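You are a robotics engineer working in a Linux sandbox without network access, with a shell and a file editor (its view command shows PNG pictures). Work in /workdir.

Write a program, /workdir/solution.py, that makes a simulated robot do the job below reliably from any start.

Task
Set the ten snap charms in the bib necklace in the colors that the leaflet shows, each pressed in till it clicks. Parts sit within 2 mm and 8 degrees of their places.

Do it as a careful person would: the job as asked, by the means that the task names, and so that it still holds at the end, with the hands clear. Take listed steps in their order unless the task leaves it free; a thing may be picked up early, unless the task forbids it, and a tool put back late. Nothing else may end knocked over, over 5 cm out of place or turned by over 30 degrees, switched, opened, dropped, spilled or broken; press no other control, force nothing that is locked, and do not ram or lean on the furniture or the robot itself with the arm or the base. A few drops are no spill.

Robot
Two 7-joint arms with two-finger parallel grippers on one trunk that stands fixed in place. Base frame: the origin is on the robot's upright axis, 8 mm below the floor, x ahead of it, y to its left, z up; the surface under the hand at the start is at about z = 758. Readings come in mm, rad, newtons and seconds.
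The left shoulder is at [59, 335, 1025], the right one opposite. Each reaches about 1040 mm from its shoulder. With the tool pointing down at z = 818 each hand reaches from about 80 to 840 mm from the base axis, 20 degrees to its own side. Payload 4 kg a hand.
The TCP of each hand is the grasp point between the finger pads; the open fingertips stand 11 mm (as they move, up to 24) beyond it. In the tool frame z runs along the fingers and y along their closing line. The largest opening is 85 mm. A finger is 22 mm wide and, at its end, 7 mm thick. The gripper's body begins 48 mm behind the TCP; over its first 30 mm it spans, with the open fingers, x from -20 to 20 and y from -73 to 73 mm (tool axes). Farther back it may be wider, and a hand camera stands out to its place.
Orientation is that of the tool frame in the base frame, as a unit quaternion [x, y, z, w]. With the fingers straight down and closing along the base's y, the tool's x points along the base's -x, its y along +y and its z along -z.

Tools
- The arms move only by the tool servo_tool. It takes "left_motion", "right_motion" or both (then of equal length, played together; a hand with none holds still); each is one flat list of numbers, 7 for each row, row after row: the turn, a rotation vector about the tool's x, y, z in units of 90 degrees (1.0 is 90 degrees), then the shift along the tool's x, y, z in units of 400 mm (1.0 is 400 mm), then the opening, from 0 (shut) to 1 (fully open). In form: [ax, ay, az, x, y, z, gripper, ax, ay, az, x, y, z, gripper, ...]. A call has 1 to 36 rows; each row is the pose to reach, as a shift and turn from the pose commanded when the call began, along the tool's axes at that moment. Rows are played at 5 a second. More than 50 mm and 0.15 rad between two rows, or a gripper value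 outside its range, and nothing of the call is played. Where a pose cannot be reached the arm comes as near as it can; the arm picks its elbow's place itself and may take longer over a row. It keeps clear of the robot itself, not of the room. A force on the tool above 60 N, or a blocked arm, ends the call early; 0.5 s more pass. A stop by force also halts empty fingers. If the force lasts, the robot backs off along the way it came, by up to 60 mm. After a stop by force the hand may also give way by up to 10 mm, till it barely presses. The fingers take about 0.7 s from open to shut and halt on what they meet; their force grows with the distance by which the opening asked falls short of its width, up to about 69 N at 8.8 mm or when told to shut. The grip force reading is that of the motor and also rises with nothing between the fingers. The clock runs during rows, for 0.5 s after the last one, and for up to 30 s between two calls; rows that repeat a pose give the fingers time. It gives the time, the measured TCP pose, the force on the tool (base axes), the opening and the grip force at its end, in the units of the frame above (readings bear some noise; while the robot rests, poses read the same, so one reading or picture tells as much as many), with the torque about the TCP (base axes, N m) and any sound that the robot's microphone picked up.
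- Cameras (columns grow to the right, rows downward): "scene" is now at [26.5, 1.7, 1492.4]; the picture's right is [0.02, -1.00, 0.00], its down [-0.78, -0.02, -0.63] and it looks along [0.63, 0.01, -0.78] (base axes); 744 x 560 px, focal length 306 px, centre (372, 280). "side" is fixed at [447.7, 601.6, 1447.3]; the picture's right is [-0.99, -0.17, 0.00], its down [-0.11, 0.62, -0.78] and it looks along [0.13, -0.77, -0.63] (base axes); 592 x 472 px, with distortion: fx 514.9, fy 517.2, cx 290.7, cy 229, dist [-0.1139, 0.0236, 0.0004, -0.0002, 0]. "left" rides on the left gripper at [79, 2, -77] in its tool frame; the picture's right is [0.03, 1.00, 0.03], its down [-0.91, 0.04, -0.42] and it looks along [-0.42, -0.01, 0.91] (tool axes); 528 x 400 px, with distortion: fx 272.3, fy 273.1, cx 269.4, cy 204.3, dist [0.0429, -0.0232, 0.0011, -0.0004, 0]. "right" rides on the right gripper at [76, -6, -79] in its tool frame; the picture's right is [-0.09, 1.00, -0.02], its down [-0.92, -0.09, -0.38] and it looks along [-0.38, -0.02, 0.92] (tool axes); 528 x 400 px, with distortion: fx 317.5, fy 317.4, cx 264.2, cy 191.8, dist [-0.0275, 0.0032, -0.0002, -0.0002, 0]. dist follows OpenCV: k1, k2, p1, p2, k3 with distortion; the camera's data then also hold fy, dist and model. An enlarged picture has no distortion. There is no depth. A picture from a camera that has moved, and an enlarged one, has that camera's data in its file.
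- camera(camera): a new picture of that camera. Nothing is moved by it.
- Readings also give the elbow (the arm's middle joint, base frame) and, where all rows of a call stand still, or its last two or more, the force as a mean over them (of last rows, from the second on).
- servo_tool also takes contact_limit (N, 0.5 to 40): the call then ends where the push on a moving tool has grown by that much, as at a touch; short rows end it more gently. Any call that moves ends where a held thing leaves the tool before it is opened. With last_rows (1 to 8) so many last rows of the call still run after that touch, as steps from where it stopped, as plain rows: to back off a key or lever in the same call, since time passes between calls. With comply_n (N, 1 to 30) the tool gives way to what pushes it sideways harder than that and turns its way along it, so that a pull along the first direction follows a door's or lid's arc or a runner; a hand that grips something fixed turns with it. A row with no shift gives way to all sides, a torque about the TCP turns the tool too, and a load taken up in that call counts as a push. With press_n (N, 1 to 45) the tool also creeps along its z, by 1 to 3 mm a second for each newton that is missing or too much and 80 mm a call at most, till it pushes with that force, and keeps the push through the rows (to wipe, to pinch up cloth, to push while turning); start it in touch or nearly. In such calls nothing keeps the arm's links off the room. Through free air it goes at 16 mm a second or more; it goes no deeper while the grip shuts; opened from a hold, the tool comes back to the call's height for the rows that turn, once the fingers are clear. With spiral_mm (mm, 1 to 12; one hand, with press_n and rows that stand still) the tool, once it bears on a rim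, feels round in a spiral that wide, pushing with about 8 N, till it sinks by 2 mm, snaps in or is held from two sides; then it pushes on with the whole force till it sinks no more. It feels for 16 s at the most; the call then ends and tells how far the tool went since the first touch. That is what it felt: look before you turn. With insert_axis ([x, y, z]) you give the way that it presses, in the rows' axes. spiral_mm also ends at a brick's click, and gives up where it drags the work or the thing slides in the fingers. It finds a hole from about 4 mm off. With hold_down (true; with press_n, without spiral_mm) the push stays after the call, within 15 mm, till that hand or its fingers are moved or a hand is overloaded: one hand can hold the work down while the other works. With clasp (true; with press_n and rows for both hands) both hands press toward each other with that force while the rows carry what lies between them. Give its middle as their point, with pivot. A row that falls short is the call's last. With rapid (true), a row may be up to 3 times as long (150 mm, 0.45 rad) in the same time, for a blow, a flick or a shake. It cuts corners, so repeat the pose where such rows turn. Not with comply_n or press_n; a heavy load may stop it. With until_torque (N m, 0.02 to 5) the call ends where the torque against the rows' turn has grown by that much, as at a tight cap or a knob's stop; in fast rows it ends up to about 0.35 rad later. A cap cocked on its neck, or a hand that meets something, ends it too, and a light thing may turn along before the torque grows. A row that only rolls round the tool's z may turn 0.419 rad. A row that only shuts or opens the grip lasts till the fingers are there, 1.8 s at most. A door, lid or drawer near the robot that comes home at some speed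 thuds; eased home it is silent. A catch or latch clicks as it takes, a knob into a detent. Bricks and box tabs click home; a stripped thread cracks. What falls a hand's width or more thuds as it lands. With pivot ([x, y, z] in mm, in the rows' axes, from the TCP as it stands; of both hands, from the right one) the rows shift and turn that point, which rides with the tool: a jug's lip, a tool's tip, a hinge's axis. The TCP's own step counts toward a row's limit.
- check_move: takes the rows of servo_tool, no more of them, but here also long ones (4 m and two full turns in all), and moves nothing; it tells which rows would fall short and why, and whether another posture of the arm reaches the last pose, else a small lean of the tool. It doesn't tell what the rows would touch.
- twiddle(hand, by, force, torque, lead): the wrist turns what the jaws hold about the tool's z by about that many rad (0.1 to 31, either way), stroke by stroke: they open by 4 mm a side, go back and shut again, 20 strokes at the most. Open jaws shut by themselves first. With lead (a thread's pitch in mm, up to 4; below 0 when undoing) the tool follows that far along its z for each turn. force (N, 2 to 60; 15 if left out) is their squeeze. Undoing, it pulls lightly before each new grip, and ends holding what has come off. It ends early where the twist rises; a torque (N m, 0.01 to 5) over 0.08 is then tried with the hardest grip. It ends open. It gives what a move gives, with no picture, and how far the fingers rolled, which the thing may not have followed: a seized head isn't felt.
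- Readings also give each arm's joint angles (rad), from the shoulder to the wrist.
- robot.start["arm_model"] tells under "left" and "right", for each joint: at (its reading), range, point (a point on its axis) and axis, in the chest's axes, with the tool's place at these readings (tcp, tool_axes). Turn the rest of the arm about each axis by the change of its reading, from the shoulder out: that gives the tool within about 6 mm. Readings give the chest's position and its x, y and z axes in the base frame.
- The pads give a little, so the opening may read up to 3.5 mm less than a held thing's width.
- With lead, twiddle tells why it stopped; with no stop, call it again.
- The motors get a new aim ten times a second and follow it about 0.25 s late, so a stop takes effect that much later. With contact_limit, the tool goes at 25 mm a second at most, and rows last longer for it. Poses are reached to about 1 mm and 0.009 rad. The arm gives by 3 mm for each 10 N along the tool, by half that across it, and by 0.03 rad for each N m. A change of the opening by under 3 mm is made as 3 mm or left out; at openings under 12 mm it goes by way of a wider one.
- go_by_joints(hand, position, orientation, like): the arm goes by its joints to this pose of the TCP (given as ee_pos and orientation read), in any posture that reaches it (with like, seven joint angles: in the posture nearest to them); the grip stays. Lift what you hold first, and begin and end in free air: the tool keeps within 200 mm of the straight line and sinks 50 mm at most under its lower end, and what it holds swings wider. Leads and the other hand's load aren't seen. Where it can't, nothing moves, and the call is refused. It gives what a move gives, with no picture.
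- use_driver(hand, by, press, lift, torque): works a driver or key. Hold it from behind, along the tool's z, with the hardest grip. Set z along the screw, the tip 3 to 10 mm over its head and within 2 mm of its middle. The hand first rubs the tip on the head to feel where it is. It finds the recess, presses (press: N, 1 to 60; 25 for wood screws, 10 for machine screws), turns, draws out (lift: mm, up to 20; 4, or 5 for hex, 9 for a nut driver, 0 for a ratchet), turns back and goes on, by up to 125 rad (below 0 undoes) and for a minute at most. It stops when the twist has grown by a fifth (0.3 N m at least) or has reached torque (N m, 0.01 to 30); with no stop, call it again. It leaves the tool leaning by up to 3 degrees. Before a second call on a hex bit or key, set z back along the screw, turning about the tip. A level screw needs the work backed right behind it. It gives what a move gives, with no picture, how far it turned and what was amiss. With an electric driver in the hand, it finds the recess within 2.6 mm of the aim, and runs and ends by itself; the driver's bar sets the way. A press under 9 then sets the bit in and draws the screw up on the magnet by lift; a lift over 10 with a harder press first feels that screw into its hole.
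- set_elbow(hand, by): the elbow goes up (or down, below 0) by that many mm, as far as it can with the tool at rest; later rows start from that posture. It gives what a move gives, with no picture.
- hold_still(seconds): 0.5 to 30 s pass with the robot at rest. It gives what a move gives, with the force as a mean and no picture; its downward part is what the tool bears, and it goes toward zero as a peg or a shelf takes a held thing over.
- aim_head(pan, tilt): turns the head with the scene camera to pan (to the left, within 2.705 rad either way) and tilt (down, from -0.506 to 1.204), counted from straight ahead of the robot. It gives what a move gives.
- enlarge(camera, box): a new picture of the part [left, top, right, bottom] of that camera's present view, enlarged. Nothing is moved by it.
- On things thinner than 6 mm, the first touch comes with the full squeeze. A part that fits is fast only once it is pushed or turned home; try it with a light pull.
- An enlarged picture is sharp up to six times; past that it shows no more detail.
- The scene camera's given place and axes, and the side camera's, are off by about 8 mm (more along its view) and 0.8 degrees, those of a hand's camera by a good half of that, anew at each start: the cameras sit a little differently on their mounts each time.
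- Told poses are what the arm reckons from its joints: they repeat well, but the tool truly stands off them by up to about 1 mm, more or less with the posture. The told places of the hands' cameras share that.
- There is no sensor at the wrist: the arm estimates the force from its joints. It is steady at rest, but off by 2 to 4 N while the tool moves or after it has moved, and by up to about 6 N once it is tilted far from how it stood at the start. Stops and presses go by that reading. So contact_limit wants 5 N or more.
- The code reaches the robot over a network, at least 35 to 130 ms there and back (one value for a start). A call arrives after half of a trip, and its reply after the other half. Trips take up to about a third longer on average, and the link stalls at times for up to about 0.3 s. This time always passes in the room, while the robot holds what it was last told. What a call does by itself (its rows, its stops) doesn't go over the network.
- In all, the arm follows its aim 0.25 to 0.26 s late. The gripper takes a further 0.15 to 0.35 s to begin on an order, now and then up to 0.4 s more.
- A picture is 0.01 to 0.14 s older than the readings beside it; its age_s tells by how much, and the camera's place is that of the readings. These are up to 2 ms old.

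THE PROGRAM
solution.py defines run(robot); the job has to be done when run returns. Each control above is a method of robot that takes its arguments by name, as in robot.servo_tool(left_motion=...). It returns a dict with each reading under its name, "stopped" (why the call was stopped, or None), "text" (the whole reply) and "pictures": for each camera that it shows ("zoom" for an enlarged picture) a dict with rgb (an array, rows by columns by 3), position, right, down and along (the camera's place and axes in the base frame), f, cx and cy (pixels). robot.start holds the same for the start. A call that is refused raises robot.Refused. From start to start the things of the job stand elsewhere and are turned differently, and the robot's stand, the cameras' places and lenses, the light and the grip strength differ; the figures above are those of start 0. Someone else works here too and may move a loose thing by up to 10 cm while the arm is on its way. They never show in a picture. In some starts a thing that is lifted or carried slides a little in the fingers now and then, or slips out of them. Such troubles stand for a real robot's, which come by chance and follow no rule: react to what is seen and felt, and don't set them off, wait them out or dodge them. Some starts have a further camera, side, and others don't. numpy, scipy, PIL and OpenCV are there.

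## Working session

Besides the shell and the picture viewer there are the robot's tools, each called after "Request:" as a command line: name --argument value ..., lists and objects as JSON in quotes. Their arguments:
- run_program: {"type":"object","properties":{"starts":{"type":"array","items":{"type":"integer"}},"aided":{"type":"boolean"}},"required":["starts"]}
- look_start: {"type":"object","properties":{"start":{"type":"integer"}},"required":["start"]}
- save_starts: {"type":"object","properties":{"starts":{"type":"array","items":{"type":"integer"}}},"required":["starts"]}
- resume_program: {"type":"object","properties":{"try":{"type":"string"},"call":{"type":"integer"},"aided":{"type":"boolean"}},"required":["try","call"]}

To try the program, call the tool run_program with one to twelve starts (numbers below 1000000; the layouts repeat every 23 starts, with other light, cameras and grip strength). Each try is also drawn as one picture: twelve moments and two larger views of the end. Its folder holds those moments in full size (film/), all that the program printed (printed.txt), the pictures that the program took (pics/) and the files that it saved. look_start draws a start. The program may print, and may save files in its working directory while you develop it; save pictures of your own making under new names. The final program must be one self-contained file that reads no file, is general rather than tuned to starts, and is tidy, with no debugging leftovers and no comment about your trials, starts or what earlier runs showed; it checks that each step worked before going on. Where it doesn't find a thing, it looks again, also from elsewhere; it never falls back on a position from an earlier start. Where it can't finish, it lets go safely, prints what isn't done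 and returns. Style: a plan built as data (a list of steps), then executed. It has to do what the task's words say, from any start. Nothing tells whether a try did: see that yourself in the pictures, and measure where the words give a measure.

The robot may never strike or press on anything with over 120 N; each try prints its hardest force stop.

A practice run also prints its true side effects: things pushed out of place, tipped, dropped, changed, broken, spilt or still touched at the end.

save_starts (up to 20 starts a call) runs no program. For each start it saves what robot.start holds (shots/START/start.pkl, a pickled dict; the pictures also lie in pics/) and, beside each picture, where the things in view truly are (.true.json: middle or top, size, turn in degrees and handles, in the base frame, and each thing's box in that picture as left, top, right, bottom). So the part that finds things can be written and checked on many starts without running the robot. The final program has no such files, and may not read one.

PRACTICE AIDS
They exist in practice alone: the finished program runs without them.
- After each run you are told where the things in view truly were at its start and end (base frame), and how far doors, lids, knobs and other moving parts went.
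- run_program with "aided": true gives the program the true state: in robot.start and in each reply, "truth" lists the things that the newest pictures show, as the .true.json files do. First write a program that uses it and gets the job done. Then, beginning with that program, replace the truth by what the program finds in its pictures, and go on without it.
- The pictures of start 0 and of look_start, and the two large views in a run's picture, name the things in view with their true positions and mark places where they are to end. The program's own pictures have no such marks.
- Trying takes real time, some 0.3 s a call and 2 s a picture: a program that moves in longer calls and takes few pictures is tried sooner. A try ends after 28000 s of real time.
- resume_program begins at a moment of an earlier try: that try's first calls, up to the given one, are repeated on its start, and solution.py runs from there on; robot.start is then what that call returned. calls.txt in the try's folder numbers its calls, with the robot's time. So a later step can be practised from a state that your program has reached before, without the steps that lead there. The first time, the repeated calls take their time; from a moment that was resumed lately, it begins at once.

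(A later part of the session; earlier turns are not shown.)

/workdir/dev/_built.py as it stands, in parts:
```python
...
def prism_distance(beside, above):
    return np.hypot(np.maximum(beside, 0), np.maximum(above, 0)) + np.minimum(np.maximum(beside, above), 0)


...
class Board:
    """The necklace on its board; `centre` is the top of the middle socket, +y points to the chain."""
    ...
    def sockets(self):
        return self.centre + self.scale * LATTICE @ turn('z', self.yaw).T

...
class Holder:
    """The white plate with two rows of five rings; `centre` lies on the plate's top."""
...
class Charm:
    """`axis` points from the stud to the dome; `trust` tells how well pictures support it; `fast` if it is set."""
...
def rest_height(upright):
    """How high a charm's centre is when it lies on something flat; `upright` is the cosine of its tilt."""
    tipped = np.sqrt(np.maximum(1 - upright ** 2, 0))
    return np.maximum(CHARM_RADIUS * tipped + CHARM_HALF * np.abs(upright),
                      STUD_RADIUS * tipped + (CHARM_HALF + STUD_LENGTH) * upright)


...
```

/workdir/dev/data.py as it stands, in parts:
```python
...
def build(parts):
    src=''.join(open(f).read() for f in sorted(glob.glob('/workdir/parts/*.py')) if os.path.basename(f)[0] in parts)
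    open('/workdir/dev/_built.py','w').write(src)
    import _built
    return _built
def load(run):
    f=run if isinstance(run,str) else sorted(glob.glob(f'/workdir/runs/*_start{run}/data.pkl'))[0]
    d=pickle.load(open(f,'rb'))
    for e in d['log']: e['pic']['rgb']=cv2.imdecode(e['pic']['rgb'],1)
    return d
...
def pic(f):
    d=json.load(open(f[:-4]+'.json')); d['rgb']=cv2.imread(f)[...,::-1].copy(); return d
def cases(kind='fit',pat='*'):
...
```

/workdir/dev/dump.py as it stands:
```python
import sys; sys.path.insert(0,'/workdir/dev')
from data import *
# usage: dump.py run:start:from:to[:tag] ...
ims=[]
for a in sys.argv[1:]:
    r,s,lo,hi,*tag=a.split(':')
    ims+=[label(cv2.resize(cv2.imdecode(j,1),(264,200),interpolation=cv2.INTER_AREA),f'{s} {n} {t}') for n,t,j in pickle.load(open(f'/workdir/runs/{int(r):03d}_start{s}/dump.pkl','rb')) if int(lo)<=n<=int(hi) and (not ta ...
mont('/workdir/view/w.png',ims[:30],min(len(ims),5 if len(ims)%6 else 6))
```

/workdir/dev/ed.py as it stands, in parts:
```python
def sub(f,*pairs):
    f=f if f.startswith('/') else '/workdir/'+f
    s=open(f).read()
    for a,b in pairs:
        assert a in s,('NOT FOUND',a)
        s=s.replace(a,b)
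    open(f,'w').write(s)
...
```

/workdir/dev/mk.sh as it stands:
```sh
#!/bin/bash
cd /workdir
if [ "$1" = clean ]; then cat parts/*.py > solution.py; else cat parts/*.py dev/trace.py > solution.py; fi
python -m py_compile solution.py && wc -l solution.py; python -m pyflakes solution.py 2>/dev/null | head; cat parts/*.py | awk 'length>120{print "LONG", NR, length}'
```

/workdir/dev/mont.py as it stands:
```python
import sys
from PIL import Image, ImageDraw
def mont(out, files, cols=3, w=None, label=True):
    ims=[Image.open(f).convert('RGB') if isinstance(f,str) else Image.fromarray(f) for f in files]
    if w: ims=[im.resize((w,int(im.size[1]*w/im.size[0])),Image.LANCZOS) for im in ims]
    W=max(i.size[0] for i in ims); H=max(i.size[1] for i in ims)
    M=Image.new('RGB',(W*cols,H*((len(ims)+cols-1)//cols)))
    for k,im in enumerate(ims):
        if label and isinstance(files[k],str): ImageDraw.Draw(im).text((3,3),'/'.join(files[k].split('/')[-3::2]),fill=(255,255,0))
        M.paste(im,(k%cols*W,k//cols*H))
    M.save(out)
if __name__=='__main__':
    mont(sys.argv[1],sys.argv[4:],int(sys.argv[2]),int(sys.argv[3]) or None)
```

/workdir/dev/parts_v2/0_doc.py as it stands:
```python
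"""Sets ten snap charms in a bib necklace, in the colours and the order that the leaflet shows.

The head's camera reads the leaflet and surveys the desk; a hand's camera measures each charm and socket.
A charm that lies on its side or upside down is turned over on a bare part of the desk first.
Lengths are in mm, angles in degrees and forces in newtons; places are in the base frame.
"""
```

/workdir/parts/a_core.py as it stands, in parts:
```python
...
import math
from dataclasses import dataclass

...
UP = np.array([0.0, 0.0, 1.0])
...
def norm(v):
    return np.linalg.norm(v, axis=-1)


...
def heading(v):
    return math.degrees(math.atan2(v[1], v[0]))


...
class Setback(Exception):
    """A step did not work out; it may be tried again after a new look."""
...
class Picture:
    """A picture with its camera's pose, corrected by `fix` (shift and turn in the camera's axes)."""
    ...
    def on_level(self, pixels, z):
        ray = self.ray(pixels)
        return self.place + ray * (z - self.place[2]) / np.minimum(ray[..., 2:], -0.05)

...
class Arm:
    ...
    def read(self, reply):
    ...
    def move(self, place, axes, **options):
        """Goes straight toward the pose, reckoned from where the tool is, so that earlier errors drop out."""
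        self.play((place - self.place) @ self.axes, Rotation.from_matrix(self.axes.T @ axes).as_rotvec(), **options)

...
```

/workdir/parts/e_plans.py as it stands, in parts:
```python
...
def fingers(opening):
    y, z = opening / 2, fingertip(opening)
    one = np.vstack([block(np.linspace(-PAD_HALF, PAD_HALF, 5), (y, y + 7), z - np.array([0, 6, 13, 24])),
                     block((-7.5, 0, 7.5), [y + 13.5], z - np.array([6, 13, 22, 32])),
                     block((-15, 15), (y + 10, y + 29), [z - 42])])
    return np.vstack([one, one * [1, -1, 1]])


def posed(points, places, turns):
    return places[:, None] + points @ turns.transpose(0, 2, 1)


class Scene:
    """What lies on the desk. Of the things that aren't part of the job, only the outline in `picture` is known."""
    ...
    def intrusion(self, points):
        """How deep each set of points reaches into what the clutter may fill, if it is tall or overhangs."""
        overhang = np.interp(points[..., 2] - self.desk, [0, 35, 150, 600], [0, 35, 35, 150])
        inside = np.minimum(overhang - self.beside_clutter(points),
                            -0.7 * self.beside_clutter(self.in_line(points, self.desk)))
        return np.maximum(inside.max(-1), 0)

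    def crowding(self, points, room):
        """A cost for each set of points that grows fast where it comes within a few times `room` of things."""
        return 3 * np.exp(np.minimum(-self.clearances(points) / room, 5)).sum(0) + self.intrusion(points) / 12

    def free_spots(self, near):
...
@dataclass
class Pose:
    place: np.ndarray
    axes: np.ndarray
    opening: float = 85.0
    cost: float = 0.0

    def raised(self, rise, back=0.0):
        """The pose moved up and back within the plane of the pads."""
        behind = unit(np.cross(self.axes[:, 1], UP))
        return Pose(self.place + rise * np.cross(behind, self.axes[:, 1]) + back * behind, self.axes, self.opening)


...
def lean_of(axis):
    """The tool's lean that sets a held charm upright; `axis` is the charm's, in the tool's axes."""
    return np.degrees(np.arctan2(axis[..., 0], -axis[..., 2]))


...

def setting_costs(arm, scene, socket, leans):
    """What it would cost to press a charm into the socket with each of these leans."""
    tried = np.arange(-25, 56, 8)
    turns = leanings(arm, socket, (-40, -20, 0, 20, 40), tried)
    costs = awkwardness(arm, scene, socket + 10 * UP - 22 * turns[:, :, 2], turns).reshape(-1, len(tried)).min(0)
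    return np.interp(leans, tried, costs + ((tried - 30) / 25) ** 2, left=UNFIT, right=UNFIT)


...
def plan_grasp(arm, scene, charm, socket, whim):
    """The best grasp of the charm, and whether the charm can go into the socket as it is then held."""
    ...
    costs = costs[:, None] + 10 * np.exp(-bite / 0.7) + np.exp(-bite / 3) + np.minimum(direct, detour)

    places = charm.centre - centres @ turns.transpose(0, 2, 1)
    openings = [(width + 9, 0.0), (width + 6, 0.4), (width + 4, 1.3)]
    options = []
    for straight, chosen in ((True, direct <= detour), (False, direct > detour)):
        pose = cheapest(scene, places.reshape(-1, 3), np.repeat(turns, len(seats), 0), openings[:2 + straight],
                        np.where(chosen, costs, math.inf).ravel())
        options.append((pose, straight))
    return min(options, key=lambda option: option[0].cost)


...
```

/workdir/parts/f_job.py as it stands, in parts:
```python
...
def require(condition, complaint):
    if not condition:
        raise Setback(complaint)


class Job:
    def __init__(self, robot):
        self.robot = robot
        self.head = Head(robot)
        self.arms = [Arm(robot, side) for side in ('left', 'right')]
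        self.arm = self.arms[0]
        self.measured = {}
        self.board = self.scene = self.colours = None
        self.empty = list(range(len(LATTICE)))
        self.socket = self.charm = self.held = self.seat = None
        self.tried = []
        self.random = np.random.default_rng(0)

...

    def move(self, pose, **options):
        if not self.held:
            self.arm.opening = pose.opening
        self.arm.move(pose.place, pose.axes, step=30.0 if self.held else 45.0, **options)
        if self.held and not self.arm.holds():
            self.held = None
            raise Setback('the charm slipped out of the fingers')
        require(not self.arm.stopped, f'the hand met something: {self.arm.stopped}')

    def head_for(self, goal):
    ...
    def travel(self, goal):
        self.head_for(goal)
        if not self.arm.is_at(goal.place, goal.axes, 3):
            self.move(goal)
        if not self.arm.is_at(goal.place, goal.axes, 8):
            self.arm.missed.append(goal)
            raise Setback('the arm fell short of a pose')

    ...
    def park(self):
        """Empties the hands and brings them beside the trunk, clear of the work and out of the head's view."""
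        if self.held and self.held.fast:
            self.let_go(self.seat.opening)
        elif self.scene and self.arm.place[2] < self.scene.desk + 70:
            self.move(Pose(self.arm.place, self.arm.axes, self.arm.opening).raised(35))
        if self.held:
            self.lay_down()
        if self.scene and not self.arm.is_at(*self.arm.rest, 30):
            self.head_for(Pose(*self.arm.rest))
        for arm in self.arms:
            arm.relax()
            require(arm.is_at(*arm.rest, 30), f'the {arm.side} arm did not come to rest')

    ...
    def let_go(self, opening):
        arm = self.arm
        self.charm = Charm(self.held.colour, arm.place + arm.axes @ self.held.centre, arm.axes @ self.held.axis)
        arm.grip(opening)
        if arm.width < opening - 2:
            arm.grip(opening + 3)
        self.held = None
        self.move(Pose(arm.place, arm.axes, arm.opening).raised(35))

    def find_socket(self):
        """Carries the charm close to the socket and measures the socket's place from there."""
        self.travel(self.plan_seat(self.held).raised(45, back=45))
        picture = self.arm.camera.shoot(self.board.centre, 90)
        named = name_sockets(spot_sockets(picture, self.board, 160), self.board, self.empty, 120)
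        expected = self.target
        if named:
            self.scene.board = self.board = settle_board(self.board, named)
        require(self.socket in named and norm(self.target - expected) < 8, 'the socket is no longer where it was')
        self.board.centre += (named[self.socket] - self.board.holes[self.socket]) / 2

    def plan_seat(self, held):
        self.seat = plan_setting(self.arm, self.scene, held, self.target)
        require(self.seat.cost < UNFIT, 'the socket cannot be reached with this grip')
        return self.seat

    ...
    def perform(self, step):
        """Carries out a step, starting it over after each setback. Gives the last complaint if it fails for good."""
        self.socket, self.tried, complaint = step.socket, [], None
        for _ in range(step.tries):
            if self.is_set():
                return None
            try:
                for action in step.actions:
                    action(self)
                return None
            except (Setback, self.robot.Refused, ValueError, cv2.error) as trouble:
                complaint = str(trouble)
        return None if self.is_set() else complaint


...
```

```bash
cd /workdir && awk '$1>=283 && $1<=460' runs/030_start69/log.txt | cut -c1-170 | head -60; python dev/dump.py 30:69:295:390
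```

```text
 285   474   lower 0 [ 0.1 -0.  -0.2]
 289   481 SETBACK the charm slipped out of the fingers
 297   492 survey [ 604.3 -136.1  782.3] 61.3 0.947 [646.   99.6 770. ] pi725,167:0.97 te755,73:0.97 pi725,36:0.97 bl695,92:0.97 re569,85:0.96 bl665,63:0.93 ye642,96:0.89
 297   492 choose teal [755.5  73.6 766.3] tilt 89 az -172 tr 0.97
 297   492 views ['0.5', '0.5', '1.5']
 305   511 fit left 2 teal [757.9  74.  765.8] tilt 0 az 0 tr 0.99 tint -0.24 0.04 err [ 0.9 -0.  -1. ] T0
 305   511 grasp left True cost 3.2 lean 22 yaw 9 side 0 open 26 [-8.1 -0.  20.1] clear [3.5 6.8]
 310   520 refind [-7.5  8.2  1.5] 0.23 err [23.4 45.2  0.4] T0
 310   520 SETBACK the charm is no longer where it was
 318   530 survey [ 604.3 -136.1  782.3] 61.3 0.947 [646.   99.7 770. ] pi725,167:0.97 pi725,36:0.97 bl695,92:0.97 re569,85:0.96 bl665,63:0.93 ye643,96:0.89 te834,42:0.83
 318   530 choose teal [834.   42.8 764.6] tilt 180 az -180 tr 0.83
 318   530 views ['0.7', '2.1', '3.0']
 324   544 fit right 2 teal [837.1  42.9 762.8] tilt 180 az -180 tr 0.83 tint -0.00 0.01 err [ 0.1 -0.1 -0.3] T180
 326   546 fit right 3 teal [837.   42.7 763.1] tilt 180 az -180 tr 0.85 tint -0.00 0.01 err [-0.  -0.3 -0.1] T180
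 326   546 grasp right False cost 24.4 lean 46 yaw 26 side 0 open 26 [-5.3  0.  26.3] clear [2.7 2.9]
 331   556 refind [-0.1 -0.1 -0. ] 0.62 err [-0.1 -0.3 -0.1] T180
 334   560   STOP stopped in row 2 (right hand): the force on the tool changed by as much as was asked; the commanded pose now l
 334   560 SETBACK the hand met something: stopped in row 2 (right hand): the force on the tool changed by as much as was asked; the commanded pose now lies on the row's 
 342   570 survey [ 604.3 -136.1  782.3] 61.3 0.947 [646.   99.6 770. ] pi726,167:0.97 pi725,36:0.97 re569,85:0.97 bl695,92:0.96 bl665,63:0.94 ye642,96:0.89 te834,42:0.86
 342   570 choose teal [834.3  42.7 764.6] tilt 180 az -180 tr 0.86
 342   570 views ['0.9', '1.2', '1.9']
 348   583 fit right 2 teal [836.9  42.9 763. ] tilt 180 az -180 tr 0.84 tint 0.00 0.01 err [-0.1 -0.1 -0.2] T180
 350   586 fit right 3 teal [836.7  42.9 763. ] tilt 180 az -180 tr 0.85 tint 0.00 0.01 err [-0.3 -0.1 -0.1] T180
 350   586 grasp right False cost 24.1 lean 52 yaw 16 side 0 open 26 [-5.5  0.  25.4] clear [2.  2.5]
 355   595 refind [0.2 0.2 0. ] 0.66 err [-0.1  0.1 -0.1] T180
 356   596   STOP stopped in row 1 (right hand): the force on the tool changed by as much as was asked; the commanded pose now l
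 356   596 SETBACK the hand met something: stopped in row 1 (right hand): the force on the tool changed by as much as was asked; the commanded pose now lies on the row's 
 362   611   joints right
 365   611 survey [ 604.3 -136.1  782.3] 61.3 0.947 [646.   99.6 770. ] pi726,167:0.97 pi725,36:0.97 re569,85:0.96 bl695,92:0.95 bl665,63:0.93 ye642,96:0.89 te834,42:0.84
 371   611 choose teal [834.3  42.8 764.7] tilt 180 az -180 tr 0.84
 371   611 views ['0.4', '1.3', '1.2']
 378   631 fit right 2 teal [837.3  43.  762.3] tilt 180 az -180 tr 0.86 tint 0.00 0.01 err [ 0.3  0.  -0.8] T180
 381   636 fit right 3 teal [837.4  42.9 762.3] tilt 180 az -180 tr 0.84 tint 0.00 0.01 err [ 0.4 -0.1 -0.8] T180
 381   636 grasp right False cost 21.9 lean 52 yaw 16 side 0 open 26 [-5.5  0.  26. ] clear [1.6 2.2]
 386   644 refind [-0.5 -0.3 -0.1] 0.65 err [-0.1 -0.4 -0.9] T180
 387   646   STOP stopped in row 1 (right hand): the force on the tool changed by as much as was asked; the commanded pose now l
 387   646 SETBACK the hand met something: stopped in row 1 (right hand): the force on the tool changed by as much as was asked; the commanded pose now lies on the row's 
 393   659   joints right
 396   659 survey [ 604.3 -136.1  782.3] 61.3 0.947 [646.   99.7 770. ] pi726,167:0.97 pi725,36:0.97 re569,85:0.96 bl695,92:0.96 bl665,63:0.93 ye642,96:0.89 te834,42:0.84
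 402   659 views ['0.6', '0.8', '0.7']
 414   687 views ['1.5', '2.7', '1.6']
 420   698 choose teal [ 903.5 -135.1  766.4] tilt 90 az -174 tr 0.89
 420   698 views []
 420   698 SETBACK no charm is where one was seen
 424   709 survey [ 604.3 -136.1  782.3] 61.3 0.947 [646.   99.7 770. ] pi726,167:0.97 pi725,36:0.97 re569,85:0.96 bl695,92:0.96 bl665,63:0.94 ye642,96:0.90 te834,42:0.83
 430   709 views ['0.7', '0.7', '1.5']
 442   735 views ['1.3', '1.1', '1.3']
 444   738 choose teal [ 870.5 -110.2  765.5] tilt 90 az -137 tr 0.72
 444   738 views ['7.5', '19.0']
 454   759 fit right 2 yellow [873.1 -93.1 766.5] tilt 26 az -18 tr 0.38 tint 0.01 0.00 err [  35.3 -135.9   -0.2] T180
 454   759 SETBACK no charm is where one was seen
```

View /workdir/view/w.png

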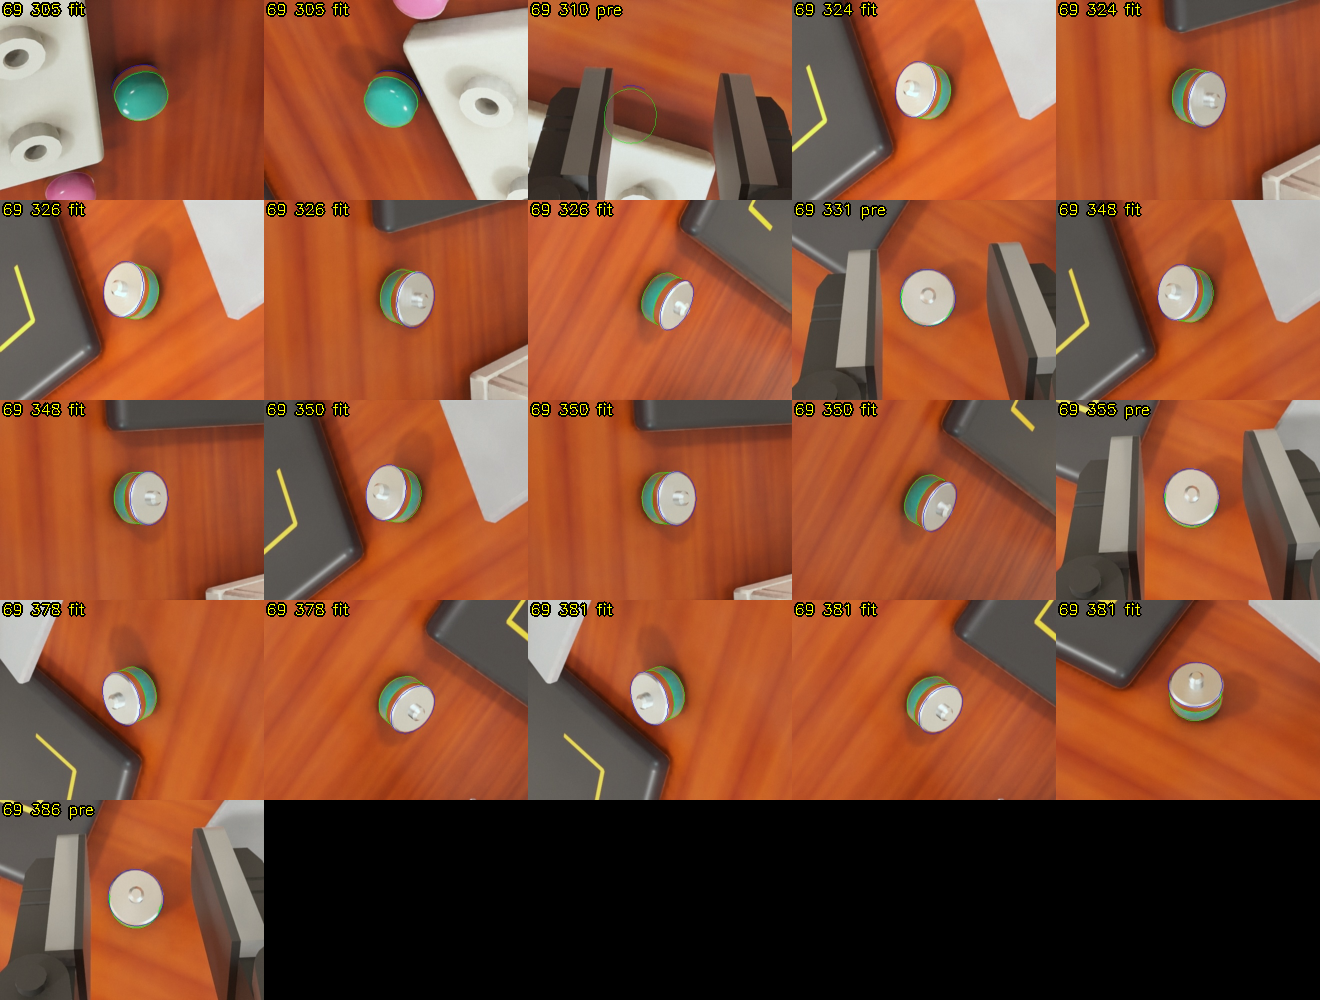

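```bash
cd /workdir && cat > solution.py <<'E'
import numpy as np
def run(robot):
    s = robot.start
    print({k: v for k, v in s.items() if k.startswith('right') or k == 'stopped'})
    robot.camera(camera='scene')
    try: robot.camera(camera='side')
    except Exception as e: print(e)
    robot.camera(camera='right'); robot.camera(camera='left')
    r = robot.hold_still(seconds=1); print(r['text'])
    raise SystemError('only a look')
E
```

```text
(no output)
```

Request:
resume_program --try "030_start69" --call 356

```text
start 69: the program crashed; ended at 599 s after 5 calls; force stops 0; side effects: labeller is still touched; picture: runs/031_start69/film.png
truly, at the start (base frame, mm): necklace board middle [593.0, -128.0, 770.0], turned 61.0 degrees; snap charm middle [607.0, 83.0, 780.0], turned -94.0 degrees; snap charm middle [684.0, 163.0, 765.0], turned -30.0 degrees; snap charm middle [670.0, 204.0, 765.0], turned 166.0 degrees; snap charm middle [755.0, 75.0, 765.0], turned -29.0 degrees; snap charm middle [667.0, 63.0, 778.0], turned 138.0 degrees; snap charm middle [569.0, 86.0, 780.0], turned -94.0 degrees; snap charm middle [697.0, 93.0, 778.0], turned -9.0 degrees; snap charm middle [727.0, 168.0, 765.0], turned -172.0 degrees; snap charm middle [727.0, 37.0, 765.0], turned 38.0 degrees; snap charm middle [644.0, 97.0, 778.0], turned 14.0 degrees; charm holder middle [646.0, 100.0, 767.0], turned -94.0 degrees
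truly, at the end (base frame, mm): necklace board middle [592.0, -129.0, 770.0], turned 61.0 degrees; snap charm middle [558.0, -165.0, 786.0], turned -147.0 degrees; snap charm middle [573.0, -137.0, 786.0], turned -29.0 degrees; snap charm middle [588.0, -109.0, 786.0], turned -73.0 degrees; snap charm middle [837.0, 43.0, 765.0], turned -173.0 degrees; snap charm middle [667.0, 63.0, 778.0], turned 138.0 degrees; snap charm middle [569.0, 86.0, 780.0], turned -94.0 degrees; snap charm middle [697.0, 93.0, 778.0], turned -9.0 degrees; snap charm middle [727.0, 168.0, 765.0], turned -172.0 degrees; snap charm middle [727.0, 37.0, 765.0], turned 38.0 degrees; snap charm middle [644.0, 97.0, 778.0], turned 14.0 degrees; label printer power button middle [928.0, -17.0, 846.0], slid to -0.0 (shut 0.0, open 2.0); label printer print button middle [899.0, -78.0, 846.0], slid to -0.0 (shut 0.0, open 2.0); label printer middle [930.0, -56.0, 801.0], turned -115.0 degrees; code scanner middle [935.0, 121.0, 889.0], turned -98.0 degrees; charm holder middle [646.0, 100.0, 767.0], turned -94.0 degrees
truly, parts that move: label printer print button slides from 0 (shut) to 2 (open) mm: -0 at the start, -0 to -0 on the way, -0 at the end; label printer power button slides from 0 (shut) to 2 (open) mm: -0 at the start, -0 to -0 on the way, -0 at the end; label printer lid turns from 0 (shut) to 100 (open) degrees: -0 at the start, -0 to -0 on the way, -0 at the end; seal embosser handle turns from 0 (shut) to 18 (open) degrees: -0 at the start, -0 to -0 on the way, -0 at the end; code scanner power button slides from 0 (shut) to 2 (open) mm: -0 at the start, -0 to -0 on the way, -0 at the end
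{'stopped': "stopped in row 1 (right hand): the force on the tool changed by as much as was asked; the commanded pose now lies on the row's line, as far along as the tool got", 'right_ee_pos': [820.6, 40.2, 810.1], 'right_orientation': [0.89, 0.126, 0.434, -0.063], 'right_ft_force': [-2.6, 3.3, 1.2], 'right_ft_torque': [-0.17, 0.08, -0.18], 'right_grip_width': 26.4, 'right_finger_force': 0.1, 'right_joint angles': [0.658, 1.114, 0.288, 1.22, -0.538, -0.054, 0.182], 'right_elbow': [362.9, -103.0, 1209.0], "right joints allow a turn about the tool's z of": [5.934, -6.283]}
time: 598.6
left_ee_pos: [351.2, 426.3, 1054.2]
left_orientation: [0.985, 0.148, 0.085, -0.014]
left_ft_force: [1.2, -0.6, 0.6]
left_mean force: [1.21, -0.54, 0.6]
left_ft_torque: [0.15, 0.24, -0.09]
left_grip_width: 85.2
left_finger_force: 0.0
left_joint angles: [-0.496, -0.115, -0.147, 1.953, -0.026, 1.131, 0.059]
left_elbow: [14.2, 311.1, 1443.0]
right_ee_pos: [820.9, 37.5, 811.6]
right_orientation: [0.89, 0.128, 0.434, -0.059]
right_ft_force: [-0.7, 3.5, 3.2]
right_mean force: [-1.12, 3.72, 1.98]
right_ft_torque: [-0.22, 0.16, -0.18]
right_grip_width: 26.4
right_finger_force: 0.1
right_joint angles: [0.661, 1.112, 0.298, 1.223, -0.538, -0.051, 0.183]
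right_elbow: [362.1, -102.0, 1210.0]
chest position: [-0.1, -0.1, 1024.8]
chest axes: [[1.0, 0.0, 0.0001], [0.0, 1.0, 0.0], [-0.0001, 0.0, 1.0]]
head pan, tilt: [-0.11, 0.887]
Traceback (most recent call last):
  File "solution.py", line 10, in run
    raise SystemError('only a look')
SystemError: only a look
```

```bash
cd /workdir && dev/mk.sh; ls runs/031_start69/pics | tail -12; python dev/mont.py view/m.png 2 700 $(ls runs/031_start69/pics/*.png | tail -4)
```

```text
1699 solution.py
402_scene.json
402_scene.png
403_side.json
403_side.png
404_right.json
404_right.png
405_left.json
405_left.png
```

View /workdir/view/m.png

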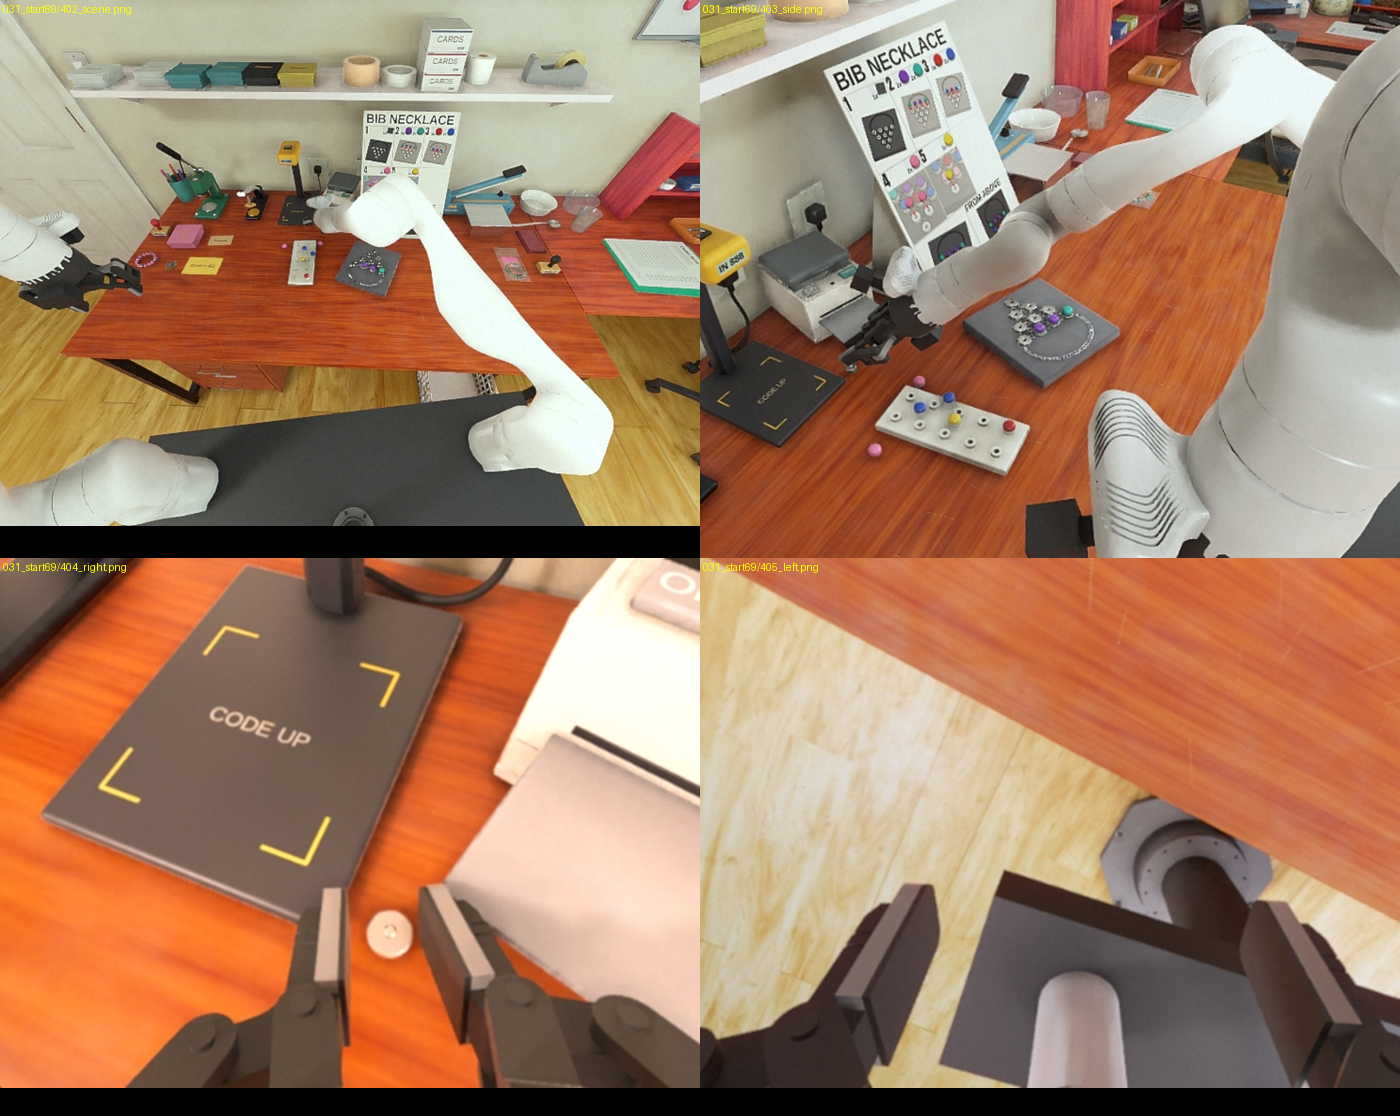

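```bash
cd /workdir && cat dev/t_fit.py dev/ed.py dev/mk.sh; cat parts/b_things.py
```

```text
import os; os.environ['OMP_NUM_THREADS']=os.environ['OPENBLAS_NUM_THREADS']='1'
import sys,time; sys.path.insert(0,'/workdir/dev')
from data import *
from multiprocessing import Pool
cv2.setNumThreads(1)
S=build('abcd')
np.set_printoptions(precision=1,suppress=True,linewidth=200)
def overlay(x,ch,size=150):
    cap,rim=S.outlines(x.picture,ch.centre[None],ch.axis[None],x.scale)
    im=np.ascontiguousarray(u8(x.picture.rgb)); cv2.polylines(im,np.round(cap).astype(np.int32),True,(0,255,0),1); cv2.polylines(im,np.round(rim).astype(np.int32),False,(0,0,255),1)
    u=tuple(x.picture.pixel(ch.centre)); k=int(30*x.per_mm)
    return [cv2.resize(cv2.getRectSubPix(a,(k,k),u),(size,size),interpolation=cv2.INTER_AREA) for a in (im,u8(np.stack([x.expected,x.layer,S.norm(x.ridges)],-1)*255))]
def one(c):
    b=S.Board(**c['board']); h=c['holder'] and S.Holder(**c['holder']); t=c['truth']; t0=time.time()
    si=[S.Sight(S.Picture(pic(f),c['fix'],c['gains']),c['near'],c['colour'],c['wood'],b.scale) for f in c['files'][:int(os.environ.get('N',3))]]
    ch=S.fit_charm(si,c['near'],21,b,h)
    ag=sum(x.agreement(ch.centre,ch.axis) for x in si)
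    return dict(name=c['name'],err=ch.centre-1.85*b.scale*ch.axis-t['centre'],tilt=S.angle_between(ch.axis,S.UP),T=t['tilt'],trust=ch.trust,ag=getattr(S,'LAST',ag[0]/ag[1]),col=(c['colour'],ch.colour),junk=S.norm((t['centre']-c['near'])[:2])>28,
                im=label(np.hstack([a for x in (si+si)[:3] for a in overlay(x,ch)]),c['name']),t=time.time()-t0)
if __name__=='__main__':
    C=[c for p in sys.argv[1:] or ['*'] for c in cases('fit',p.split(':')[0]) if c['truth'] and (':' not in p or str(c['n']) in p.split(':')[1:])]
    R=Pool(2).map(one,C); pickle.dump(R,open('/tmp/fit.pkl','wb')); bad=[]
    for r in R:
        ok=abs(r['tilt']-r['T'])<9 and S.norm(r['err'])<3.5 and r['trust']>.72 and not r['junk']
        if not ok or len(R)<12:
            print(r['name'],'JUNK'*int(r['junk']),*r['col'],'T%d tilt %.0f trust %.2f col %.2f edge %.2f'%(r['T'],r['tilt'],r['trust'],*r['ag']),r['err']); bad.append(r['im'])
    for T in (0,31,90,180):
        G=[r for r in R if not r['junk'] and abs(r['T']-T)<5 and S.norm(r['err'])<5]
        if G: print(T,len(G),'err',np.mean([r['err'] for r in G],0),np.std([r['err'] for r in G],0),'dtilt %.1f'%np.std([r['tilt'] for r in G]),'col/edge pct',np.percentile([r['ag']*100 for r in G],[0,5,50],axis=0).T.ravel(),'famchg',sum(S.family_of(r['col'][0])!=S.family_of(r['col'][1]) for r in G))
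    print('time %.1f'%np.mean([r['t'] for r in R]))
    if bad: mont('/workdir/view/a.png',bad[:20],2,900)
def sub(f,*pairs):
    f=f if f.startswith('/') else '/workdir/'+f
    s=open(f).read()
    for a,b in pairs:
        assert a in s,('NOT FOUND',a)
        s=s.replace(a,b)
    open(f,'w').write(s)
def between(f,a,b,new):
    f=f if f.startswith('/') else '/workdir/'+f
    s=open(f).read(); i=s.index(a); j=s.index(b,i+1) if b else len(s)
    open(f,'w').write(s[:i]+new+s[j:])
#!/bin/bash
cd /workdir
if [ "$1" = clean ]; then cat parts/*.py > solution.py; else cat parts/*.py dev/trace.py > solution.py; fi
python -m py_compile solution.py && wc -l solution.py; python -m pyflakes solution.py 2>/dev/null | head; cat parts/*.py | awk 'length>120{print "LONG", NR, length}'


# ---------------------------------------------------------------- the things of the job
# Sizes in mm, for a set of scale 1; the real scale is measured on the necklace.

ROWS = (4, 3, 2, 1)
LATTICE = 33.2 * np.array([[k - (count - 1) / 2, (count - 3) * math.sqrt(0.75), 0.0]
                           for count in ROWS for k in range(count)])
BOARD_HALF, BOARD_MIDDLE, BOARD_HEIGHT = np.array([91.8, 99.5]), np.array([0.0, 16.0]), 25.9
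PLATE_HEIGHT, RING_HEIGHT, RING_RADIUS = 12.3, 18.0, 8.5

# A charm is a stud under a metal base under a coloured cap. Its centre is halfway up base and cap.
CHARM_RADIUS, CHARM_HALF, BASE_HALF, STUD_LENGTH, STUD_RADIUS = 9.0, 5.75, 1.7, 3.7, 2.7
CAP_PROFILE = np.array([[8.75, -2.6], [8.65, 2.0], [7.75, 3.45], [5.4, 4.8], [2.7, 5.45], [0.0, 5.7]])
STEADY_TILTS = (0, 31, 90, 180)


def box_distance(local, half):
    beyond = np.abs(local[..., :2]) - half
    return norm(np.maximum(beyond, 0)) + np.minimum(beyond.max(-1), 0)


def prism_distance(beside, above):
    return np.hypot(np.maximum(beside, 0), np.maximum(above, 0)) + np.minimum(np.maximum(beside, above), 0)


@dataclass
class Board:
    """The necklace on its board; `centre` is the top of the middle socket, +y points to the chain."""
    centre: np.ndarray
    yaw: float
    scale: float

    @property
    def sockets(self):
        return self.centre + self.scale * LATTICE @ turn('z', self.yaw).T

    @property
    def holes(self):
        """Where the sockets appear to be in pictures: just under their chamfers."""
        return self.sockets - 1.4 * UP

    @property
    def desk(self):
        return self.centre[2] - BOARD_HEIGHT * self.scale

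    def beside(self, points):
        local = ((points - self.centre) @ turn('z', self.yaw))[..., :2]
        return box_distance(local - self.scale * BOARD_MIDDLE, self.scale * BOARD_HALF)

    def distance(self, points):
        return prism_distance(self.beside(points), points[..., 2] - self.centre[2])


@dataclass
class Holder:
    """The white plate with two rows of five rings; `centre` lies on the plate's top."""
    centre: np.ndarray
    yaw: float
    half: np.ndarray

    def beside(self, points):
        return box_distance((points - self.centre) @ turn('z', self.yaw), self.half)

    def distance(self, points):
        local = (points - self.centre) @ turn('z', self.yaw)
        pitch = 0.4 * self.half[0]
        along = local[..., 0] - pitch * np.clip(np.round(local[..., 0] / pitch), -2, 2)
        ring = np.hypot(along, np.abs(local[..., 1]) - self.half[1] / 2) - RING_RADIUS
        return np.minimum(prism_distance(box_distance(local, self.half), local[..., 2]),
                          prism_distance(ring, local[..., 2] - (RING_HEIGHT - PLATE_HEIGHT)))


@dataclass
class Charm:
    """`axis` points from the stud to the dome; `trust` tells how well pictures support it; `fast` if it is set."""
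    colour: str
    centre: np.ndarray
    axis: np.ndarray
    trust: float = 1.0
    fast: bool = False

    def covers(self, place, within):
        return norm((self.centre - place)[:2]) < within


def rest_height(upright):
    """How high a charm's centre is when it lies on something flat; `upright` is the cosine of its tilt."""
    tipped = np.sqrt(np.maximum(1 - upright ** 2, 0))
    return np.maximum(CHARM_RADIUS * tipped + CHARM_HALF * np.abs(upright),
                      STUD_RADIUS * tipped + (CHARM_HALF + STUD_LENGTH) * upright)


def floor_under(points, board, holder):
    level = np.where(board.beside(points) < 1, board.centre[2] - STUD_LENGTH * board.scale, board.desk)
    return np.where(holder.beside(points) < 1, holder.centre[2] + 1, level) if holder else level
```

```bash
cd /workdir && cp -r parts dev/parts_v3 && cat dev/data.py && cat > /tmp/e.py <<'E'
import sys; sys.path.insert(0,'/workdir/dev')
from ed import *
sub('parts/0_doc.py' if 'dataclass' in open('/workdir/parts/0_doc.py').read() else 'parts/a_core.py',('from dataclasses import dataclass','from dataclasses import dataclass, replace'))
sub('parts/e_plans.py',
('''.sum(0) + self.intrusion(points) / 12
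''','''.sum(0)
        return nearness + self.intrusion(points) / (1 + room)
'''),
('return 3 * np.exp(np.minimum(-self','nearness = 3 * np.exp(np.minimum(-self'),
('''class Pose:
    place''','''class Pose:
    """`slant` tells how far the hand draws back for each mm that it rises from here."""
    place'''),
('''    cost: float = 0.0

    def raised(self, rise, back=0.0):''','''    cost: float = 0.0
    slant: float = 0.0

    def raised(self, rise):'''),
('''        return Pose(self.place + rise * np.cross(behind, self.axes[:, 1]) + back * behind, self.axes, self.opening)
''','''        shift = rise * np.cross(behind, self.axes[:, 1]) + self.slant * max(rise - 4, 0) * behind
        return replace(self, place=self.place + shift)
'''),
('''def setting_costs(''','''def approached(scene, pose):
    """The pose, to be reached from straight above or, where something may overhang it, from behind."""
    def risk(option):
        places = np.array([option.raised(rise).place for rise in (12, 24, 35)])
        return option.slant + scene.crowding(posed(fingers(pose.opening), places, pose.axes[None]), 1.3).max()

    return min((replace(pose, slant=slant) for slant in (0.0, 0.6, 1.2)), key=risk)


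def setting_costs('''),
('options.append((pose, straight))','options.append((approached(scene, pose), straight))'))
sub('parts/f_job.py',
('self.travel(self.plan_seat(self.held).raised(45, back=45))','self.travel(replace(self.plan_seat(self.held), slant=1.1).raised(45))'),
('''        self.tried = []
''','''        self.tried, self.slant = [], 0.0
'''),
('''    def move(self, pose, **options):
''','''    def move(self, pose, **options):
        self.slant = pose.slant
'''),
('''        require(not self.arm.stopped, f'the hand met something: {self.arm.stopped}')
''','''        if self.arm.stopped:
            self.arm.missed.append(pose)
            raise Setback(f'the hand met something: {self.arm.stopped}')

    def withdraw(self):
        self.move(Pose(self.arm.place, self.arm.axes, self.arm.opening, slant=self.slant).raised(35))
'''),
('self.move(Pose(self.arm.place, self.arm.axes, self.arm.opening).raised(35))','self.withdraw()'),
('self.move(Pose(arm.place, arm.axes, arm.opening).raised(35))','self.withdraw()'),
('''complaint = step.socket, [], None
''','''complaint = step.socket, [], None
        for arm in self.arms:
            arm.missed.clear()
'''))
E
python /tmp/e.py; dev/mk.sh
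```

```text
import pickle, glob, sys, os, importlib.util, numpy as np, cv2
sys.path.insert(0,'/workdir/dev')
from mont import mont
def build(parts):
    src=''.join(open(f).read() for f in sorted(glob.glob('/workdir/parts/*.py')) if os.path.basename(f)[0] in parts)
    open('/workdir/dev/_built.py','w').write(src)
    import _built
    return _built
def load(run):
    f=run if isinstance(run,str) else sorted(glob.glob(f'/workdir/runs/*_start{run}/data.pkl'))[0]
    d=pickle.load(open(f,'rb'))
    for e in d['log']: e['pic']['rgb']=cv2.imdecode(e['pic']['rgb'],1)
    return d
def starts(): return sorted({int(f.split('start')[1].split('/')[0]) for f in glob.glob('/workdir/runs/*/data.pkl')})
def u8(x): return np.clip(x,0,255).astype(np.uint8)
def label(im,t,col=(255,255,0),y=14,s=.5):
    im=np.ascontiguousarray(u8(im)); cv2.putText(im,str(t),(2,y),0,s,(0,0,0),3); cv2.putText(im,str(t),(2,y),0,s,col,1); return im
import json
def pic(f):
    d=json.load(open(f[:-4]+'.json')); d['rgb']=cv2.imread(f)[...,::-1].copy(); return d
def cases(kind='fit',pat='*'):
    out=[]
    for f in sorted(glob.glob(f'/workdir/cases/{pat}.pkl')+glob.glob(f'/workdir/runs/{pat}/cases.pkl')):
        name=os.path.basename(f)[:-4] if '/cases/' in f else f.split('/')[-2]
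        if '/runs/' in f: zs=sorted(glob.glob(os.path.dirname(f)+'/pics/*_zoom.png'),key=lambda f:int(os.path.basename(f).split('_')[0]))
        for c in pickle.load(open(f,'rb')):
            if c['kind']==kind:
                if 'files' not in c: c['files']=[zs[i] for i in c['idx']]; c['wide']=c['files'][-1]
                c['name']=name.replace('_start','/').lstrip('0')+':%d'%c['n']; out.append(c)
    return out
1720 solution.py
```

```bash
cd /workdir && cat > dev/t_tray.py <<'E'
import sys; sys.path.insert(0,'/workdir/dev')
from data import *
S=build('0abcde'); np.set_printoptions(precision=1,suppress=True)
c=[c for c in cases('spot','030_start69') if c['n']>=340][0]
b=S.Board(**c['board']); h=S.Holder(**c['holder'])
sc=S.Scene(S.Picture(pic(c['wide']),c['fix'],c['gains']),c['wood'],b,h)
st=pickle.load(open(glob.glob('shots/0/start.pkl')[0],'rb'))
class R: start=st
arms=[S.Arm(R,s) for s in('left','right')]
p=S.Picture(pic('runs/031_start69/pics/404_right.png'),np.zeros(6))
k=528/700
tray=p.on_level(np.array([[440,885-558],[555,735-558],[700,790-558],[700,1060-558]])*k,b.desk+31); print(tray)
tray[2]=tray[1]+(tray[2]-tray[1])/S.norm(tray[2]-tray[1])*90; tray[3]=tray[0]+(tray[3]-tray[0])/S.norm(tray[3]-tray[0])*90
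def dtray(P):
    d=-np.array([cv2.pointPolygonTest(np.float32(tray[:,:2]),(float(x),float(y)),True) for x,y,_ in P])
    return S.prism_distance(d,np.abs(P[:,2]-b.desk-31)-5).min()
rng=np.random.default_rng(0)
for xy,ax in [((837,43),-S.UP),((837,43),S.UP),((825,30),S.UP),((815,10),S.UP),((805,-10),S.UP),((815,10),-S.UP),((830,90),S.UP),((840,130),S.UP),((780,0),S.UP)]:
  ch=S.Charm('teal',np.array([*xy,b.desk+b.scale*S.rest_height(ax[2])]),ax)
  for a in arms:
    g,d=S.plan_grasp(a,sc,ch,b.sockets[3],lambda n:np.zeros(n))
    F=S.fingers(g.opening)
    print(xy,ax[2],a.side,d,'cost %.1f lean %.0f yaw %.0f slant %.1f'%(g.cost,S.lean_of(S.UP@g.axes),S.heading(np.cross(S.UP,g.axes[:,1])),g.slant),'intr',sc.intrusion(S.posed(F,np.array([g.raised(r).place for r in (0,12,35)]),g.axes[None])),'tray',np.array([dtray(g.raised(r).place+F@g.axes.T) for r in (0,6,12,20,28,35)]))
E
python dev/t_tray.py
```

```text
[[854.6  22.2 788.7]
 [929.2 -14.7 788.7]
 [913.8 -68.6 788.7]
 [819.4 -58.  788.7]]
(837, 43) -1.0 left False cost 25.5 lean 57 yaw 9 slant 1.2 intr [4.8 5.8 0. ] tray [ 9.6  9.5 15.5 23.9 33.8 43.1]
(837, 43) -1.0 right False cost 25.6 lean 52 yaw 6 slant 1.2 intr [6.7 7.1 1.3] tray [ 9.5  9.3 15.5 24.2 34.3 43.8]
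(837, 43) 1.0 left True cost 13.0 lean 52 yaw 9 slant 1.2 intr [9.4 7.8 3.4] tray [ 5.3  4.5 10.3 19.3 29.9 39.5]
(837, 43) 1.0 right True cost 12.1 lean 46 yaw 26 slant 0.0 intr [ 7.   9.8 13.8] tray [ 3.2  2.2  2.2  3.3  7.4 11. ]
(825, 30) 1.0 left True cost 8.9 lean 52 yaw -2 slant 1.2 intr [8.9 6.6 0. ] tray [11.5 13.  19.6 29.1 39.9 49.8]
(825, 30) 1.0 right True cost 9.0 lean 52 yaw -4 slant 1.2 intr [8.1 4.4 0. ] tray [12.1 13.6 20.4 30.  40.9 50.9]
(815, 10) 1.0 left True cost 9.6 lean 52 yaw -13 slant 0.6 intr [11.4 13.7  9.3] tray [15.1 15.7 19.3 24.7 31.9 38.9]
(815, 10) 1.0 right True cost 9.9 lean 46 yaw -15 slant 0.6 intr [11.8 13.9  9.1] tray [14.6 14.7 18.3 23.5 30.5 37.4]
(805, -10) 1.0 left True cost 8.4 lean 46 yaw -25 slant 1.2 intr [10.9 12.9  0. ] tray [17.9 19.4 26.6 36.5 47.5 57.6]
(805, -10) 1.0 right True cost 9.2 lean 46 yaw -26 slant 1.2 intr [10.7 12.7  0. ] tray [17.4 18.8 26.  35.9 46.9 57. ]
(815, 10) -1.0 left False cost 22.8 lean 52 yaw -23 slant 1.2 intr [7.8 8.5 0. ] tray [23.2 24.7 31.8 41.6 52.3 62.2]
(815, 10) -1.0 right False cost 23.6 lean 52 yaw -25 slant 1.2 intr [7.2 8.3 0. ] tray [22.8 24.2 31.4 41.1 51.9 61.8]
(830, 90) 1.0 left True cost 15.7 lean 52 yaw -8 slant 1.2 intr [20.7 23.5  1.4] tray [46.2 47.5 52.2 59.1 67.1 75.1]
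(830, 90) 1.0 right True cost 17.5 lean 52 yaw -1 slant 1.2 intr [18.4 21.1  1.8] tray [45.8 46.7 50.7 57.2 64.9 72.3]
(840, 130) 1.0 left False cost 37.4 lean 57 yaw -5 slant 1.2 intr [20.8 23.6  3.2] tray [ 81.4  83.7  86.7  90.6  95.9 101.7]
(840, 130) 1.0 right False cost 34.7 lean 57 yaw -9 slant 1.2 intr [20.1 22.8  2.4] tray [ 83.   83.7  86.7  91.5  97.6 103.9]
(780, 0) 1.0 left True cost 3.2 lean 38 yaw -25 slant 0.6 intr [0. 0. 0.] tray [42.6 43.1 46.7 51.5 57.2 62.9]
(780, 0) 1.0 right True cost 3.4 lean 38 yaw 5 slant 1.2 intr [0. 0. 0.] tray [35.6 36.9 43.2 51.7 60.9 69.6]
```

```bash
cd /workdir && sed -i 's/b.desk+31/b.desk+44/; s/b.desk-31)-5/b.desk-44)-2/' dev/t_tray.py && python dev/t_tray.py | head -14
```

```text
[[850.2  23.5 801.7]
 [917.7  -9.9 801.7]
 [903.8 -58.7 801.7]
 [818.3 -49.  801.7]]
(837, 43) -1.0 left False cost 25.5 lean 57 yaw 9 slant 1.2 intr [4.8 5.8 0. ] tray [18.6 15.6 14.8 19.1 27.2 35.3]
(837, 43) -1.0 right False cost 25.6 lean 52 yaw 6 slant 1.2 intr [6.7 7.1 1.3] tray [18.3 15.3 15.  19.5 27.7 36.1]
(837, 43) 1.0 left True cost 13.0 lean 52 yaw 9 slant 1.2 intr [9.4 7.8 3.4] tray [12.4 10.3  9.9 13.8 22.2 30.9]
(837, 43) 1.0 right True cost 12.1 lean 46 yaw 26 slant 0.0 intr [ 7.   9.8 13.8] tray [ 6.4  4.   2.8  0.9 -1.1  2.1]
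(825, 30) 1.0 left True cost 8.9 lean 52 yaw -2 slant 1.2 intr [8.9 6.6 0. ] tray [19.6 16.5 17.2 24.  33.1 42.1]
(825, 30) 1.0 right True cost 9.0 lean 52 yaw -4 slant 1.2 intr [8.1 4.4 0. ] tray [20.  16.8 17.8 24.9 34.2 43.3]
(815, 10) 1.0 left True cost 9.6 lean 52 yaw -13 slant 0.6 intr [11.4 13.7  9.3] tray [22.  18.  16.8 19.5 24.5 30.3]
(815, 10) 1.0 right True cost 9.9 lean 46 yaw -15 slant 0.6 intr [11.8 13.9  9.1] tray [21.9 18.4 16.7 18.6 23.4 29. ]
(805, -10) 1.0 left True cost 8.4 lean 46 yaw -25 slant 1.2 intr [10.9 12.9  0. ] tray [24.1 21.5 24.  31.7 41.3 50.5]
(805, -10) 1.0 right True cost 9.2 lean 46 yaw -26 slant 1.2 intr [10.7 12.7  0. ] tray [23.8 21.1 23.5 31.1 40.8 50. ]
```

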